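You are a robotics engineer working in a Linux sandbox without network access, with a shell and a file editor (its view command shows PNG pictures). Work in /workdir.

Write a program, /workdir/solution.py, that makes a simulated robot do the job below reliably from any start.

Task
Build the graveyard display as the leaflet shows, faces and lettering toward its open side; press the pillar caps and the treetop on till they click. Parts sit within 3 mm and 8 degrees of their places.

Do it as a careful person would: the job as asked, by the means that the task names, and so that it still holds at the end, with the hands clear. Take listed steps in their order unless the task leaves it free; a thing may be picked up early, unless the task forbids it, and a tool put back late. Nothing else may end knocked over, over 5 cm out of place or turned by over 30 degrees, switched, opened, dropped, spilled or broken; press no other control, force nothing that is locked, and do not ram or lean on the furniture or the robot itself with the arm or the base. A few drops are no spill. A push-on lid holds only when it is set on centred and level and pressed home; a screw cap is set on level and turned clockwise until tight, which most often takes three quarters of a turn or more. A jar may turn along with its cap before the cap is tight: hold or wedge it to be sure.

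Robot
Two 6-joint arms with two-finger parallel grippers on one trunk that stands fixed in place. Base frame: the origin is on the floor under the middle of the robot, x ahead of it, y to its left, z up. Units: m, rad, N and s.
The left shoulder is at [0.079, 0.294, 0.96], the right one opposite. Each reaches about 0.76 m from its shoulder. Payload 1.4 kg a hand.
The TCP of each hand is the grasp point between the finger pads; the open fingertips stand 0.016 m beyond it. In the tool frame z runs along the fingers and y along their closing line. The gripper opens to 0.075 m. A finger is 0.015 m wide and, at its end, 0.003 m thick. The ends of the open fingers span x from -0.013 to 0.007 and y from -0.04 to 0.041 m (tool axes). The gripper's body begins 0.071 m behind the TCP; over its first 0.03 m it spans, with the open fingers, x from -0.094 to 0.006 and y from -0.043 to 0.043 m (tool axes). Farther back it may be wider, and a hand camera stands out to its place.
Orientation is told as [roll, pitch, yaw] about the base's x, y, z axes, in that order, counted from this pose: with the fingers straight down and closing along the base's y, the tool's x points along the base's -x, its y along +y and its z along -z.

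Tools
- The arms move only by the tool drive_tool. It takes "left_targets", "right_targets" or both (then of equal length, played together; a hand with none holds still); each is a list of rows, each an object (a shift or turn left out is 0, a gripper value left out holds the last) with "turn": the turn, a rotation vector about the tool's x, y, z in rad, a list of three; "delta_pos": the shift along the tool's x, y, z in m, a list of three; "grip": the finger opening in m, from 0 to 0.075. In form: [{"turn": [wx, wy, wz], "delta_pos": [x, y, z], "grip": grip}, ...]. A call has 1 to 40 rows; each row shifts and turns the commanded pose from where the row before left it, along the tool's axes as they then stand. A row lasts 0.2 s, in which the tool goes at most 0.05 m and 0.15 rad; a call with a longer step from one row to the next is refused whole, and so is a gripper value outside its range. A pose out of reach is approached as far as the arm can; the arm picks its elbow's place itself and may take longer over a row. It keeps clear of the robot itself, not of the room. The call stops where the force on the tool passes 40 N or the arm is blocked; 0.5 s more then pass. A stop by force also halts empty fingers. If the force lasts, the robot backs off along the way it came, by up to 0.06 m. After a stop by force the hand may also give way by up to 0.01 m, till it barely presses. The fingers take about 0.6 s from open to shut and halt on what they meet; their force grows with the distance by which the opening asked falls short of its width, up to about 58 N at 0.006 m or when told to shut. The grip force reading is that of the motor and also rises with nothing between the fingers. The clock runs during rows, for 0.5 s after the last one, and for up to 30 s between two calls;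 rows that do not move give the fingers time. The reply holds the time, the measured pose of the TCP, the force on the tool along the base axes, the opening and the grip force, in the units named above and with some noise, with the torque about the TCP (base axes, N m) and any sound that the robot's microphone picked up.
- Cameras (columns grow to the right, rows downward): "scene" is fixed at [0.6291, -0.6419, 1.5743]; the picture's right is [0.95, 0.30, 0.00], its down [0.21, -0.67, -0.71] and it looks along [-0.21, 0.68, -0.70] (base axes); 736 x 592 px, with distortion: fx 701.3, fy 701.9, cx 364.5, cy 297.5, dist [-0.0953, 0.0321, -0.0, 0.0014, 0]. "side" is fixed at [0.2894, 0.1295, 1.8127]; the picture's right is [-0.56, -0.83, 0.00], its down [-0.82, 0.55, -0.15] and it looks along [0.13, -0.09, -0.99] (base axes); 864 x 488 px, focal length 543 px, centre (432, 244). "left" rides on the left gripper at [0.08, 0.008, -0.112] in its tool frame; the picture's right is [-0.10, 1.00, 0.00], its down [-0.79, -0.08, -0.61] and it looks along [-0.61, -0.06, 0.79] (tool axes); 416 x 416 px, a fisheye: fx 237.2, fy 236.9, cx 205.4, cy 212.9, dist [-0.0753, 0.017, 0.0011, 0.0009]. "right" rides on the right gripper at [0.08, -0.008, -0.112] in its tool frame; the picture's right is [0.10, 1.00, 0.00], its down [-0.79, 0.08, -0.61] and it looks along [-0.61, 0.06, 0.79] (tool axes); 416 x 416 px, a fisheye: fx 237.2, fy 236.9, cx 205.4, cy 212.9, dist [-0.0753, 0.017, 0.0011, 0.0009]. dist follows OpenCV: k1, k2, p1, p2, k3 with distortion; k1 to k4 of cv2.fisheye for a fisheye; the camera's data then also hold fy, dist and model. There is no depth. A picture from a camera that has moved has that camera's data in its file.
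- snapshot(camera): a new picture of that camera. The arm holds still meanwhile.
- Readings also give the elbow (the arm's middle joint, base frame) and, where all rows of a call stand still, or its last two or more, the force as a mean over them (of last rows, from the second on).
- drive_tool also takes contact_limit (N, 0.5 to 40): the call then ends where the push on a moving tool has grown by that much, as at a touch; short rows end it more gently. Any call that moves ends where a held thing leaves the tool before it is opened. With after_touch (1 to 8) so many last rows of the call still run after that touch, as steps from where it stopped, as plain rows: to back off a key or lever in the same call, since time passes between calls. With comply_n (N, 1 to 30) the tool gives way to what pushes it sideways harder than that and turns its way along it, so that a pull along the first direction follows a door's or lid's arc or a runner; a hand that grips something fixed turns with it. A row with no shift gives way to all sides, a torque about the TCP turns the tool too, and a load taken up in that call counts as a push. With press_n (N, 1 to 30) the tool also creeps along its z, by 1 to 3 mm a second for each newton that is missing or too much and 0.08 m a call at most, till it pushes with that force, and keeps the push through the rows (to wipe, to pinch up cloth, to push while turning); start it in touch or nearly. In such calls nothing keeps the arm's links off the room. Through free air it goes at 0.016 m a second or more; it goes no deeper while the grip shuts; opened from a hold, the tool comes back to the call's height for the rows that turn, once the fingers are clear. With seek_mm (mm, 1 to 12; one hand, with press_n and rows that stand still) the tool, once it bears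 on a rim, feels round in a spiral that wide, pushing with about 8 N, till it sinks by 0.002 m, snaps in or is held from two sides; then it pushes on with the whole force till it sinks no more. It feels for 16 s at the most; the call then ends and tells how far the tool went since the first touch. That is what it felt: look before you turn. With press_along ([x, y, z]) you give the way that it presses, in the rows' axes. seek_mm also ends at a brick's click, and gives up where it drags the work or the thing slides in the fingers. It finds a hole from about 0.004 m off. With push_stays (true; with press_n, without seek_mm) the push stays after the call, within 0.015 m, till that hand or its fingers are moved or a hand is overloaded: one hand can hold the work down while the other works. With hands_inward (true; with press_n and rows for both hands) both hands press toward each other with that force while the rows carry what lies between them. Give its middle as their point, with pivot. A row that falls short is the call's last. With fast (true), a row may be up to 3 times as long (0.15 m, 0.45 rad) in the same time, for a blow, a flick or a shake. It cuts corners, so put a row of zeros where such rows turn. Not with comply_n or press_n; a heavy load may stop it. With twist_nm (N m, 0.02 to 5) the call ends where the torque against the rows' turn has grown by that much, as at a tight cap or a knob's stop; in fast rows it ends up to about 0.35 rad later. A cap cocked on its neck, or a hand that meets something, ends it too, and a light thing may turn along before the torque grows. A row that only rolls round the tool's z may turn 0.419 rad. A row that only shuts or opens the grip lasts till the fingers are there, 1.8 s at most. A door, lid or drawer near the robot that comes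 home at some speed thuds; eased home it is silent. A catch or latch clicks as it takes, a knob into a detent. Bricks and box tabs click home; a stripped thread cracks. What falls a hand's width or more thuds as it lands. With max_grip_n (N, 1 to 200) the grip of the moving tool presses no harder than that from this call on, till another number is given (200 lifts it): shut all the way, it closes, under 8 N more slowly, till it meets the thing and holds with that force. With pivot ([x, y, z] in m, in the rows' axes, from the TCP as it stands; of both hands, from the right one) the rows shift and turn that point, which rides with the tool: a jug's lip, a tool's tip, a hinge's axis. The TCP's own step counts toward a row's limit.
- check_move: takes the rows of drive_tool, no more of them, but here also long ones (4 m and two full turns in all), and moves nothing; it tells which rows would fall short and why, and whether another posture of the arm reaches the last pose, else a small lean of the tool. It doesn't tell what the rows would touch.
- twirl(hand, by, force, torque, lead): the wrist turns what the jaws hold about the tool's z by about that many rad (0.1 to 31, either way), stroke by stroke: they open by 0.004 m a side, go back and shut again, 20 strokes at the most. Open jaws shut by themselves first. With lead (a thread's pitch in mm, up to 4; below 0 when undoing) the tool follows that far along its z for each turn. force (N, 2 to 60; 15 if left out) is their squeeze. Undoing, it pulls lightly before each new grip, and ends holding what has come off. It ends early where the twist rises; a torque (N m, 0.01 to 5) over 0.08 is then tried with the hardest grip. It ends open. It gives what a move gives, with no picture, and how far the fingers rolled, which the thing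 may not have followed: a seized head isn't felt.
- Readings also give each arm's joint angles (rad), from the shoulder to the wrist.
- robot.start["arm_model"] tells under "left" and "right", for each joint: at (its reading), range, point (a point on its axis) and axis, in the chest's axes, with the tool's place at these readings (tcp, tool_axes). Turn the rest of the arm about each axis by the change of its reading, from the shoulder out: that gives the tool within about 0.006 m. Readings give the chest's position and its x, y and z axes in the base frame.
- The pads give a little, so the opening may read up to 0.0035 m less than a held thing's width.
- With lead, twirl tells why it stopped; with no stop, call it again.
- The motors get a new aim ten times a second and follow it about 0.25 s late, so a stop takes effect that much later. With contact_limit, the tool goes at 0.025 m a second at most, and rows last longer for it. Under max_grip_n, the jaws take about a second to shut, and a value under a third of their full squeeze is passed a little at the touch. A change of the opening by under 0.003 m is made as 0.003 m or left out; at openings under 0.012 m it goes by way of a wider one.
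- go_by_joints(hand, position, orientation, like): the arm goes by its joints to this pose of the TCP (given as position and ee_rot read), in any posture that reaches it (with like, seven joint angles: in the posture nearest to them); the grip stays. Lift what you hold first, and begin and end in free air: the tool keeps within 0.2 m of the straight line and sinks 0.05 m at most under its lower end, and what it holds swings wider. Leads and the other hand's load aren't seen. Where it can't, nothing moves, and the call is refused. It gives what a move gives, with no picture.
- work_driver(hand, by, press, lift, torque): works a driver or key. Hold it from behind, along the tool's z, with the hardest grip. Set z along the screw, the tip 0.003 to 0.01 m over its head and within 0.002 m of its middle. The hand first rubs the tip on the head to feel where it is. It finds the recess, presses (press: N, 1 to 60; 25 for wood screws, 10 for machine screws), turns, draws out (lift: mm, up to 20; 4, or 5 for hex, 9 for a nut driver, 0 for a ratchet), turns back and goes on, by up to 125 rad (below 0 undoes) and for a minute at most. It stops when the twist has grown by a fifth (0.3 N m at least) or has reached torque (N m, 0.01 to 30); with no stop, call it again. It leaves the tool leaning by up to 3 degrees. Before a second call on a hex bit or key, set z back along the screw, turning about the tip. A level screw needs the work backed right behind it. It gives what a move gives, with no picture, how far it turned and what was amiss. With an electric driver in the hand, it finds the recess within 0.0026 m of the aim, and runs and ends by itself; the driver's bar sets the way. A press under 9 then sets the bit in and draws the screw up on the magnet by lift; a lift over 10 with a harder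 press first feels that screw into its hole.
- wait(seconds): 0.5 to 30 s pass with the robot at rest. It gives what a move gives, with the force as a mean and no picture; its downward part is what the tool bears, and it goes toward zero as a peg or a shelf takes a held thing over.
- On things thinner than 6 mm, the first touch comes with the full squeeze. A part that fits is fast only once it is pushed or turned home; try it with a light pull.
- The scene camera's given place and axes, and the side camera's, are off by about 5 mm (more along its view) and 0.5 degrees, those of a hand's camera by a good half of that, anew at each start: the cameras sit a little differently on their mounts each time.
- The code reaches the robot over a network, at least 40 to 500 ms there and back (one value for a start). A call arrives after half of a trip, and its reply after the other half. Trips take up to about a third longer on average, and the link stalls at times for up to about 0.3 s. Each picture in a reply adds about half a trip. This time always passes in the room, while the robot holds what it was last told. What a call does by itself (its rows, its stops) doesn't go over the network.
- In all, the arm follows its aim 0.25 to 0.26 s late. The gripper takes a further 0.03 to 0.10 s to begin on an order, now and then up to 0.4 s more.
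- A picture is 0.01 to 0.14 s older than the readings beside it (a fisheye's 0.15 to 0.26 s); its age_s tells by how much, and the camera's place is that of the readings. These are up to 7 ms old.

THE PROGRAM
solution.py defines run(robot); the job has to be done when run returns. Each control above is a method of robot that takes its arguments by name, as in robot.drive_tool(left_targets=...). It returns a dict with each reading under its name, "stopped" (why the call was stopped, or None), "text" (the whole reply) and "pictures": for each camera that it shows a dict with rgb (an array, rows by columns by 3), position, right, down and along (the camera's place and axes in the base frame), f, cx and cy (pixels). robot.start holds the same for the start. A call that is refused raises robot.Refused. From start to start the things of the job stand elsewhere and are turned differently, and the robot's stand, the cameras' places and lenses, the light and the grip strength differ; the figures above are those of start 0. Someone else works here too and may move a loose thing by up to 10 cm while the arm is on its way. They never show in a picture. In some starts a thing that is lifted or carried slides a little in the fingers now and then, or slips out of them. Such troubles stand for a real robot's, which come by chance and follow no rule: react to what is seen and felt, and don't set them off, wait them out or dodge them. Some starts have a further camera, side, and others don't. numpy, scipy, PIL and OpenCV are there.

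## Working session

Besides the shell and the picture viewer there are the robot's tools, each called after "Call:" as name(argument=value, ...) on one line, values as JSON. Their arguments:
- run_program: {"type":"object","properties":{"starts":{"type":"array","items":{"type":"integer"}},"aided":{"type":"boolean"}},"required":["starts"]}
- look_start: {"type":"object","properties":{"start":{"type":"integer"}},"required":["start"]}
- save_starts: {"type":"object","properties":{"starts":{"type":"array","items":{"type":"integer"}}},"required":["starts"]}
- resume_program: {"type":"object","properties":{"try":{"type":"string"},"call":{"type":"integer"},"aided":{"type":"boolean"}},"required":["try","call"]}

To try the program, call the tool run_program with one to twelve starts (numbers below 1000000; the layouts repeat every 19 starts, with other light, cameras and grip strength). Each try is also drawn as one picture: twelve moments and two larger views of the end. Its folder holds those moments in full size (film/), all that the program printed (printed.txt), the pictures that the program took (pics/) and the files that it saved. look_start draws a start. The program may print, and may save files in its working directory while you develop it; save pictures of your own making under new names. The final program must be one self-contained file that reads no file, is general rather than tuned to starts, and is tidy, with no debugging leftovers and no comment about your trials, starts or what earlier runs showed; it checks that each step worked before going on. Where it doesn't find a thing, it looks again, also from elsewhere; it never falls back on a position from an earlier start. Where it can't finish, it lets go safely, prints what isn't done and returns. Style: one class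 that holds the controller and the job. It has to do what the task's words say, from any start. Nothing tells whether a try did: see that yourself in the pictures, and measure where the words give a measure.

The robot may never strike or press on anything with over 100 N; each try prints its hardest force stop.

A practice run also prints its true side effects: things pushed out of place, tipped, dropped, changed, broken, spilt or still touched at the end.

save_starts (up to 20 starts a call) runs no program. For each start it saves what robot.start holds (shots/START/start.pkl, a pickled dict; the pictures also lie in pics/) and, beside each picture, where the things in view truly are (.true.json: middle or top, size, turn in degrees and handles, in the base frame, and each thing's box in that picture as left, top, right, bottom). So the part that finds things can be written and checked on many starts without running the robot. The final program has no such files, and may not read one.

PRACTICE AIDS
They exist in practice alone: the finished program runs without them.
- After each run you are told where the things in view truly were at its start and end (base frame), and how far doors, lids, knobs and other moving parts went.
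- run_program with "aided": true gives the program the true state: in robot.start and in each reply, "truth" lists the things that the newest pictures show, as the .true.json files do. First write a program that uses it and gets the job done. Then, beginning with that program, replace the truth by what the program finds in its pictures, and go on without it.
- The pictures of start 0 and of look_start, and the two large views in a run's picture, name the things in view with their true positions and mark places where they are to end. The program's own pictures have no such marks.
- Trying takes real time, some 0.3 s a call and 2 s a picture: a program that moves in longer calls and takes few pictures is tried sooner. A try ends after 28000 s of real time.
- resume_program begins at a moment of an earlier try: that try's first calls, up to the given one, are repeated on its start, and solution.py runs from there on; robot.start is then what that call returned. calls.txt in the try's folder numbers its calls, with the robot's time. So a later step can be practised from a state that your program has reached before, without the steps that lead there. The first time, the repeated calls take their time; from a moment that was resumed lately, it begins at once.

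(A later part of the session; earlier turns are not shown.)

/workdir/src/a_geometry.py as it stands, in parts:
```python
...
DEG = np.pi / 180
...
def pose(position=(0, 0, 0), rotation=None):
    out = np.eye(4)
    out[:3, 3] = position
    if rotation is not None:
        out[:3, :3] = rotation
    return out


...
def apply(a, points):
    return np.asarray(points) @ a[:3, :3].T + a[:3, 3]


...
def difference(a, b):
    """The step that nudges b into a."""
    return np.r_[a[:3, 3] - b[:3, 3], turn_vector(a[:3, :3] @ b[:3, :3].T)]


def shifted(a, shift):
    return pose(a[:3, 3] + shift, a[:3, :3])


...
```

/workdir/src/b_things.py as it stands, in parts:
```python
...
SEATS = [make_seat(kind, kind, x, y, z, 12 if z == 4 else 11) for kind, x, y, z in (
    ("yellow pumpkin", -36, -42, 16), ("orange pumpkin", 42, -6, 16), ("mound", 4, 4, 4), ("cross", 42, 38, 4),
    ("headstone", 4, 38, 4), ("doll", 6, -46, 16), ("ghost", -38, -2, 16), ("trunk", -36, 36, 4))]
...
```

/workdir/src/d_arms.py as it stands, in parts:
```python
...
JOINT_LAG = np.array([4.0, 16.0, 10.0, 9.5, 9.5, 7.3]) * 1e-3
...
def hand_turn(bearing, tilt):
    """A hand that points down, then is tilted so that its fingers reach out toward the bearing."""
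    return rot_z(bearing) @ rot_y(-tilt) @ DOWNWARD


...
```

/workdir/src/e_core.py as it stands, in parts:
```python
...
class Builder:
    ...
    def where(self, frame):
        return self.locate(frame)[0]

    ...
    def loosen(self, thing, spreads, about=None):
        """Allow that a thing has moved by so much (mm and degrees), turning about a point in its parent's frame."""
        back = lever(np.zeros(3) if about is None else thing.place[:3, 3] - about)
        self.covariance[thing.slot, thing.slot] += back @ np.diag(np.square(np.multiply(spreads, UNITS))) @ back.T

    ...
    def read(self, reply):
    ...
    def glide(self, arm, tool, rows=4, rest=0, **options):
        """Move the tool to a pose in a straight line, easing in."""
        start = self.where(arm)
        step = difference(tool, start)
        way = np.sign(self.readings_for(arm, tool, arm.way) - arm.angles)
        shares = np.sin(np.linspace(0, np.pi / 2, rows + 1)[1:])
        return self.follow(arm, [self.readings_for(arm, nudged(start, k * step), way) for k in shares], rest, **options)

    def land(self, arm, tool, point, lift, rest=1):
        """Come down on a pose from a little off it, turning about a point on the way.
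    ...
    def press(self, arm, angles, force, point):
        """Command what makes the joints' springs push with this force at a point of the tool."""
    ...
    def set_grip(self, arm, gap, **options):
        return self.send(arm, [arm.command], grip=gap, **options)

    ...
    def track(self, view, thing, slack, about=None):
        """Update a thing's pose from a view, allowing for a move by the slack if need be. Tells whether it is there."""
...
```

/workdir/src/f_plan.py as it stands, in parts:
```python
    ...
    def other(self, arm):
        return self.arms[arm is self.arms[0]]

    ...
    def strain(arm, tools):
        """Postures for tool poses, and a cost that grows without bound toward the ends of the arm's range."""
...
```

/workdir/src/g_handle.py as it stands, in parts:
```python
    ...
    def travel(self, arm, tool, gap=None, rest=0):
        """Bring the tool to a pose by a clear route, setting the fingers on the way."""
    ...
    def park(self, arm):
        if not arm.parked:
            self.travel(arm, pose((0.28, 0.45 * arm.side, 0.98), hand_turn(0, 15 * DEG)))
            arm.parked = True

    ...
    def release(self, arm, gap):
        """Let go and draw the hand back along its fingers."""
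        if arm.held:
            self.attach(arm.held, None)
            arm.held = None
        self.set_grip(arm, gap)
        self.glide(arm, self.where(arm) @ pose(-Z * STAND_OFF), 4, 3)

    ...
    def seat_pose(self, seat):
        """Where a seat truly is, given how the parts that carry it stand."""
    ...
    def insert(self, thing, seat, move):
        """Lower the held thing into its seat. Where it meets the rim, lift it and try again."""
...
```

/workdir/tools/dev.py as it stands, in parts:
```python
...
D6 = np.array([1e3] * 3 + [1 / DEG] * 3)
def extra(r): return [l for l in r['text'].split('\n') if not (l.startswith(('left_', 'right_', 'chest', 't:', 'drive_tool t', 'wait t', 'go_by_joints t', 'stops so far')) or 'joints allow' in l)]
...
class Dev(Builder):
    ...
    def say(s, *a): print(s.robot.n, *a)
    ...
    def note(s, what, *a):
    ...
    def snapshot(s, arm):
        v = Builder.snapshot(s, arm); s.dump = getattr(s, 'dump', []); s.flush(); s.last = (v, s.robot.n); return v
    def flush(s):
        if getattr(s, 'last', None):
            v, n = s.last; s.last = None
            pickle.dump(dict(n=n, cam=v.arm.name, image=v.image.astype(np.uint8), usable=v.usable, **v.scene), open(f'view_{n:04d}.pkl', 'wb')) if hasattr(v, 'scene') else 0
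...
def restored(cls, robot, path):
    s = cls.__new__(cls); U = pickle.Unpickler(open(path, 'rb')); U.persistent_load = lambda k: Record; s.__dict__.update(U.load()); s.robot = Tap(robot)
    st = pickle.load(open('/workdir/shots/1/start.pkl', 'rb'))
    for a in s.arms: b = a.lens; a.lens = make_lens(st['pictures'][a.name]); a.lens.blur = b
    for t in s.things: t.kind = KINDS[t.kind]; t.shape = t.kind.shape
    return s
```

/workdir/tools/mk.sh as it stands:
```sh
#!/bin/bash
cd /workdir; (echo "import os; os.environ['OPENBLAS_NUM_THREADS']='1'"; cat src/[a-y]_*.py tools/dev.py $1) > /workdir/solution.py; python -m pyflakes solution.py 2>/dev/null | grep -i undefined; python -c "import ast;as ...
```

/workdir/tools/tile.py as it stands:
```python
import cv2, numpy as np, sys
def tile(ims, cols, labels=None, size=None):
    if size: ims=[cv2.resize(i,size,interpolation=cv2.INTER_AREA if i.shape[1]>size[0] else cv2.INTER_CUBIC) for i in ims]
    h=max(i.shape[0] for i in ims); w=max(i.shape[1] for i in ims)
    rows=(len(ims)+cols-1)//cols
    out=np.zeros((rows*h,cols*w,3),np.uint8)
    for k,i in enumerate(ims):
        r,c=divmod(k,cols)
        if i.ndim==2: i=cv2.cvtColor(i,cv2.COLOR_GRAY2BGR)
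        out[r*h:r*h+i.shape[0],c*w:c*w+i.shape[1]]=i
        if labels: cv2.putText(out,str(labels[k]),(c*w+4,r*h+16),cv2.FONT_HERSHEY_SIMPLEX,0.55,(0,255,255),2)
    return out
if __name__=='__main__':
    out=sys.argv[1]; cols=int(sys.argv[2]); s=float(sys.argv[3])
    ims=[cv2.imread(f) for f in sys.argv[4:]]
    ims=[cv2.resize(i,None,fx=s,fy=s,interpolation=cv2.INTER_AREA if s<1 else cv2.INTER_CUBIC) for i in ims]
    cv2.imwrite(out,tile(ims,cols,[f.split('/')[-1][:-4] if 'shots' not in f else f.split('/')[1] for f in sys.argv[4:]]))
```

View /workdir/tmp/a.png

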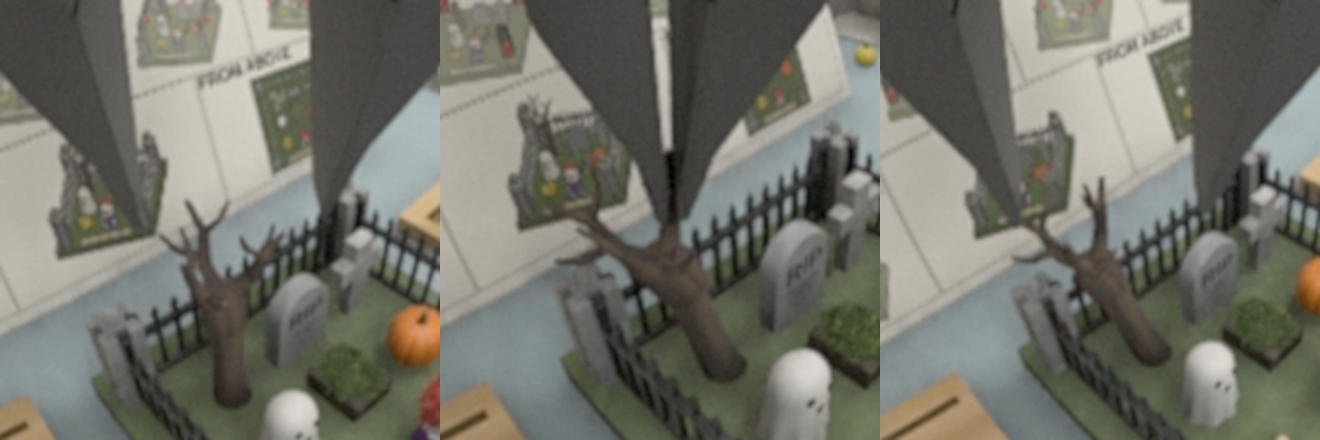

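```bash
cd /workdir
cat > tmp/e12.py <<'E'
def run(robot):
    s=restored(Dev,robot,'/workdir/runs/027_start1/state_stuck.pkl'); s.read(robot.start); s.robot.n=376; a=s.arms[1]; a.command=a.angles+a.way*JOINT_LAG; a.doubt=1
    t=a.held; s.release(a,.026); s.loosen(t,(1,1,1,3,3,5)); s.track(s.snapshot(a),t,(3,3,3,5,5,10)); seat=SEATS[-1]
    s.say('offset',difference(s.where(t),s.seat_pose(seat))*D6)
    best=[]
    for i,arm in enumerate(s.arms):
        for yaw in (0,180):
            G=pose((0,-.0015,.0205),hand_turn(yaw*DEG,15*DEG))@pose((-.00075,0,-.0155)); best.append((s.strain(arm,(s.where(t)@G)[None])[1][0],i,yaw,G))
    best.sort(key=lambda b:b[0]); print([b[:3] for b in best]); _,i,_,G=best[0]; arm=s.arms[i]
    s.park(s.other(arm))
    s.travel(arm,shifted(s.where(t)@G,Z*.05),.03,3); v=s.snapshot(arm); s.track(v,s.plinth,(5,5,0,0,0,3)); s.loosen(t,(1,1,.5,2,2,5)); s.track(v,t,(3,3,3,5,5,10))
    s.say('offset',difference(s.where(t),s.seat_pose(seat))*D6); s.set_grip(arm,0)
    tool=s.where(t)@G
    for h in (.03,.018,.008,.002,-.003):
        s.land(arm,shifted(tool,Z*h),tool[:3,3],Z*.012,3) if h>.005 else s.glide(arm,shifted(tool,Z*h),4,3,free=False)
        s.note('landed',difference(s.where(arm),tool),arm)
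    s.snapshot(arm)
    q0=arm.angles; point=apply(s.where(t),(0,0,.02)); T=s.where(arm)
    for F in (5,9,13,17,21,25,29,33):
        r=s.press(arm,q0,-Z*F,point); s.say(F,difference(s.where(arm),T)*D6,arm.force,arm.gap,extra(r))
        if r['stopped'] or 'snap' in r['text']: break
    s.press(arm,arm.angles,np.zeros(3),point); s.say(difference(s.where(arm),T)*D6); s.snapshot(arm)
    s.glide(arm,shifted(s.where(arm),Z*.05),8,3); s.set_grip(arm,.04); s.loosen(t,(1,1,1,2,2,5)); s.track(s.snapshot(arm),t,(3,3,3,5,5,10)); s.say('offset',difference(s.where(t),s.seat_pose(seat))*D6); s.flush()
    print('\n'*3000)
E
tools/mk.sh tmp/e12.py
cat > tools/last.py <<'E'
import cv2,glob,sys,os
sys.path.insert(0,'/workdir/tools'); from tile import tile
d=sorted(os.listdir('/workdir/runs'))[-1] if len(sys.argv)<3 else sys.argv[2]; n=int(sys.argv[1])
fs=sorted(glob.glob(f'/workdir/runs/{d}/pics/*.png'))[-n:]
ims=[cv2.resize(cv2.imread(f)[::-1,::-1][130:330,110:310],None,fx=1.7,fy=1.7,interpolation=cv2.INTER_CUBIC) for f in fs]
cv2.imwrite('/workdir/tmp/a.png',tile([(255*(i/255.)**.65).astype('uint8') for i in ims],4))
E
```

```text
(no output)
```

Call:
resume_program(try="027_start1", call=376, aided=true)

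```text
start 1: the program ran to its end; ended at 789 s after 25 calls; force stops 0; side effects: none; picture: runs/031_start1/film.png
truly, at the start (base frame, m): display plinth middle [0.456, 0.021, 0.753], turned -91.0 degrees; stone pillar middle [0.563, 0.245, 0.772], turned 86.0 degrees; stone pillar middle [0.279, 0.262, 0.772], turned -115.0 degrees; stone pillar middle [0.284, 0.193, 0.772], turned 37.0 degrees; stone pillar middle [0.339, 0.22, 0.772], turned 169.0 degrees; fence panel middle [0.535, 0.205, 0.766], turned -90.0 degrees; fence panel middle [0.497, 0.205, 0.766], turned -90.0 degrees; fence panel middle [0.459, 0.205, 0.766], turned -90.0 degrees; headstone middle [0.567, -0.131, 0.767], turned 146.0 degrees; stone cross middle [0.5, -0.191, 0.773], turned -90.0 degrees; tree trunk middle [0.5, -0.245, 0.78], turned -90.0 degrees; moss mound middle [0.275, -0.075, 0.753], turned -167.0 degrees; orange model pumpkin middle [0.354, -0.195, 0.755], turned -104.0 degrees; yellow model pumpkin middle [0.636, -0.271, 0.752], turned 127.0 degrees; model ghost middle [0.391, -0.1, 0.76], turned 51.0 degrees; tiny doll middle [0.3, -0.212, 0.762], turned 9.0 degrees
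truly, at the end (base frame, m): display plinth middle [0.455, 0.021, 0.753], turned -91.0 degrees; stone pillar middle [0.385, -0.046, 0.776], turned -1.0 degrees; stone pillar middle [0.524, 0.088, 0.776], turned -91.0 degrees; stone pillar middle [0.521, -0.048, 0.776], turned -91.0 degrees; stone pillar middle [0.388, 0.091, 0.776], turned 179.0 degrees; fence panel middle [0.453, -0.047, 0.778], turned -1.0 degrees; fence panel middle [0.457, 0.09, 0.778], turned -1.0 degrees; fence panel middle [0.523, 0.021, 0.778], turned -91.0 degrees; headstone middle [0.493, 0.016, 0.771], turned -91.0 degrees; stone cross middle [0.492, -0.022, 0.773], turned -91.0 degrees; tree trunk middle [0.492, 0.056, 0.779], turned -55.0 degrees; moss mound middle [0.458, 0.017, 0.757], turned 89.0 degrees; orange model pumpkin middle [0.448, -0.019, 0.771], turned -59.0 degrees; yellow model pumpkin middle [0.636, -0.271, 0.752], turned 127.0 degrees; model ghost middle [0.454, 0.058, 0.776], turned -91.0 degrees; tiny doll middle [0.405, 0.016, 0.778], turned -91.0 degrees
```

```bash
cd /workdir; d=$(ls runs | tail -1); echo $d; grep -v '^$' runs/$d/printed.txt | cut -c1-200 | head -70; python tools/last.py 4
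```

```text
031_start1
379   treetop q0.35 s2.5 err 
379 offset [ 0.74  2.2   2.62 -0.32 -1.13 56.75]
[(np.float64(0.4736875516754508), 0, 0), (np.float64(inf), 0, 180), (np.float64(inf), 1, 0), (np.float64(inf), 1, 180)]
382   plinth q0.24 s1.1 err 
382   treetop q0.29 s1.3 err 
382 offset [ 0.07  2.22  2.32 -1.56 -3.1  54.9 ]
385   landed [-0.54  0.28 30.57  0.19  0.12 -0.01] [-0.47  0.27  0.33]
387   landed [-0.01  0.87 18.37  0.5  -0.04 -0.05] [-2.33  1.18 -0.13]
389   landed [ 0.74  1.39  7.67  0.34 -0.04 -0.15] [-2.46  1.26 -0.25]
390   landed [ 0.5   0.59  3.7   0.34 -0.03  0.06] [0.49 0.02 0.78]
391   landed [ 1.52  0.07 -1.08  0.29 -0.13  0.06] [-0.05 -0.25  1.53]
393 5 [-0.79 -0.4  -1.41  0.16  0.21 -0.23] [-0.09 -0.28  5.66] 0.0 []
394 9 [-2.81  0.93 -2.26  0.42  0.65 -0.21] [ 0.22 -0.32  8.41] 0.0 []
395 13 [-4.17  2.46 -3.22  0.57  1.13 -0.12] [-0.33  0.1  12.27] 0.0 []
396 17 [-7.6   4.1  -5.05  0.97  1.85 -0.15] [ 0.26 -0.57 16.89] 0.0 ['heard: snap']
397 [-6.29  2.92 -2.47  0.78  1.53 -0.08]
401   treetop q0.37 s2.6 err 
401 offset [-1.02  0.98  2.26 -3.63 -5.74 49.36]
```

View /workdir/tmp/a.png

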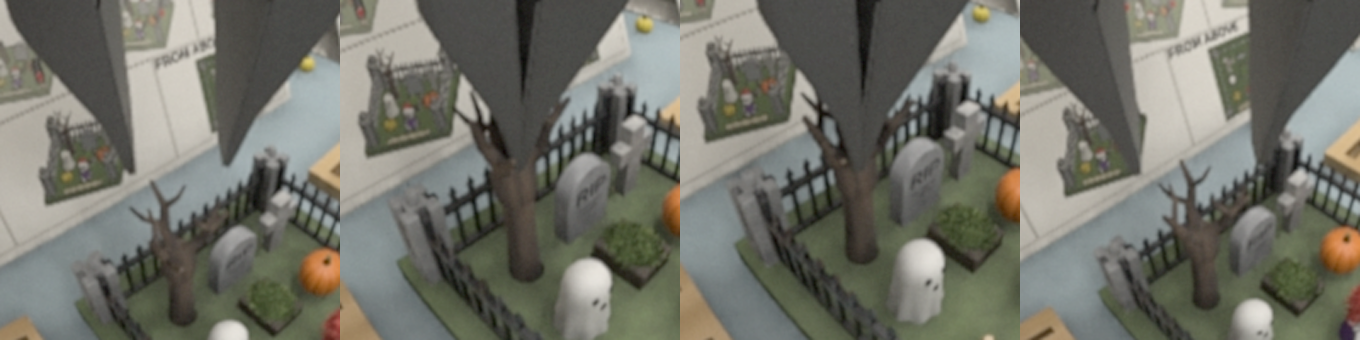

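```bash
cd /workdir
python - <<'E'
exec(open('/workdir/tools/lab2.py').read())
x=pickle.load(open('tmp/sv1.pkl','rb')); print(type(x),len(x))
for y in x: print(type(y), (len(y), {k:(getattr(v,'shape',v) if not isinstance(v,(dict,list)) else '..') for k,v in vars(y[0]).items()} if hasattr(y[0],'__dict__') else y[0]) if isinstance(y,list) else y)
E
grep -l "sv{" tmp/*.py tools/*.py; ls runs/*/view_*.pkl | wc -l; cat tools/lab.py | head -40
```

```text
<class 'tuple'> 3
<class 'list'> (18, {'image': (416, 416, 3), 'pose': (4, 4), 'usable': (416, 416), 'cam': 'left', 'mount': (4, 4)})
<class 'numpy.ndarray'> [[-0.02  1.    0.    0.51]
 [-1.   -0.02 -0.    0.2 ]
 [-0.   -0.    1.    0.74]
 [ 0.    0.    0.    1.  ]]
<class 'list'> (16, ('plinth', array([[-0.03,  1.  ,  0.  ,  0.46],
       [-1.  , -0.03, -0.  ,  0.01],
       [-0.  , -0.  ,  1.  ,  0.74],
       [ 0.  ,  0.  ,  0.  ,  1.  ]])))
tmp/t20.py
tmp/t21.py
tmp/t25.py
tmp/t27.py
289
import os; os.environ['OPENBLAS_NUM_THREADS']='1'
import sys,pickle,glob; sys.path.insert(0,'/workdir/tools')
from tile import tile
for _f in sorted(glob.glob('/workdir/src/[a-d]_*.py')): exec(compile(open(_f).read(),_f,'exec'))
np.set_printoptions(precision=2,suppress=True,linewidth=170)
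_lens={}; _pic={}; _tab={}; KNOWN=pickle.load(open('/workdir/tmp/lenses.pkl','rb')) if os.path.exists('/workdir/tmp/lenses.pkl') else {}; _logs={}
def log(name):
    if name not in _logs: _logs[name]=pickle.load(open(sorted(glob.glob(f'/workdir/runs/{name}*/log.pkl'),key=len)[0],'rb'))
    return _logs[name]
def mkview(p,cam=None,start=None):
    k=(start,cam)
    if k not in _lens:
        g=(p['f'],p['cx'],p['cy'])
        if g not in _tab: _tab[g]=make_lens(p)
        _lens[k]=Record(**_tab[g].__dict__); _lens[k].blur=KNOWN.get(k,.6)
    lens=_lens[k]; im=p['rgb'].astype(np.float32)
    return Record(lens=lens,image=im,usable=lens.usable.copy(),pose=given_pose(p),cast=np.ones(3),cam=cam,lk=k)
def getview(name,i):
    L=log(name); c,p=list(L[i][2]['pictures'].items())[0]; v=mkview(p,c,sorted(glob.glob(f'/workdir/runs/{name}*/log.pkl'),key=len)[0].split('start')[-1].split('/')[0])
    j=i
    while 'left_position' not in L[j][2]: j-=1
    v.reply=L[j][2]; v.truth=L[i][2].get('truth'); v.id=(name,i)
    if isinstance(v.truth,dict): v.truth=v.truth['things']
    return v
def show(im,s=4,g=0.7):
    im=(255*(np.clip(im,0,255)/255.)**g).astype(np.uint8)[::-1,::-1,::-1]
    return cv2.resize(im,None,fx=s,fy=s,interpolation=cv2.INTER_CUBIC if s>=1 else cv2.INTER_AREA)
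def trio(v,c,s=3):
    b=c.box; return np.hstack([show(v.image[b[1]:b[3],b[0]:b[2]],s),show(c.painting,s),show(128+3*c.error*v.usable[b[1]:b[3],b[0]:b[2],None],s,1)])
def prior(place,sp,sr): return place,np.diag([sp**-2.]*3+[sr**-2.]*3)
def body(shape,place,pr=None): return Record(shape=shape,place=place,prior=pr)
def savelenses(): pickle.dump({**KNOWN,**{k:l.blur for k,l in _lens.items()}},open('/workdir/tmp/lenses.pkl','wb'))
def survey(st,run='016'):
    S,T=pickle.load(open(f'/workdir/runs/{run}_start{st}/survey.pkl','rb')); return S,T
```

```bash
cd /workdir; ls; wc -l src/*.py tools/*
```

```text
pics
runs
shots
solution.py
src
start0
tmp
tools
   105 src/a_geometry.py
    97 src/b_shapes.py
   206 src/b_things.py
   294 src/c_vision.py
    98 src/d_arms.py
   115 src/d_grasps.py
   328 src/e_core.py
   192 src/f_plan.py
   214 src/g_handle.py
   162 tools/base.py
    10 tools/brief.py
   114 tools/dev.py
    34 tools/lab.py
    14 tools/lab2.py
     6 tools/last.py
     2 tools/mk.sh
     6 tools/mont.py
    74 tools/refine.py
    17 tools/tile.py
  2088 total
```

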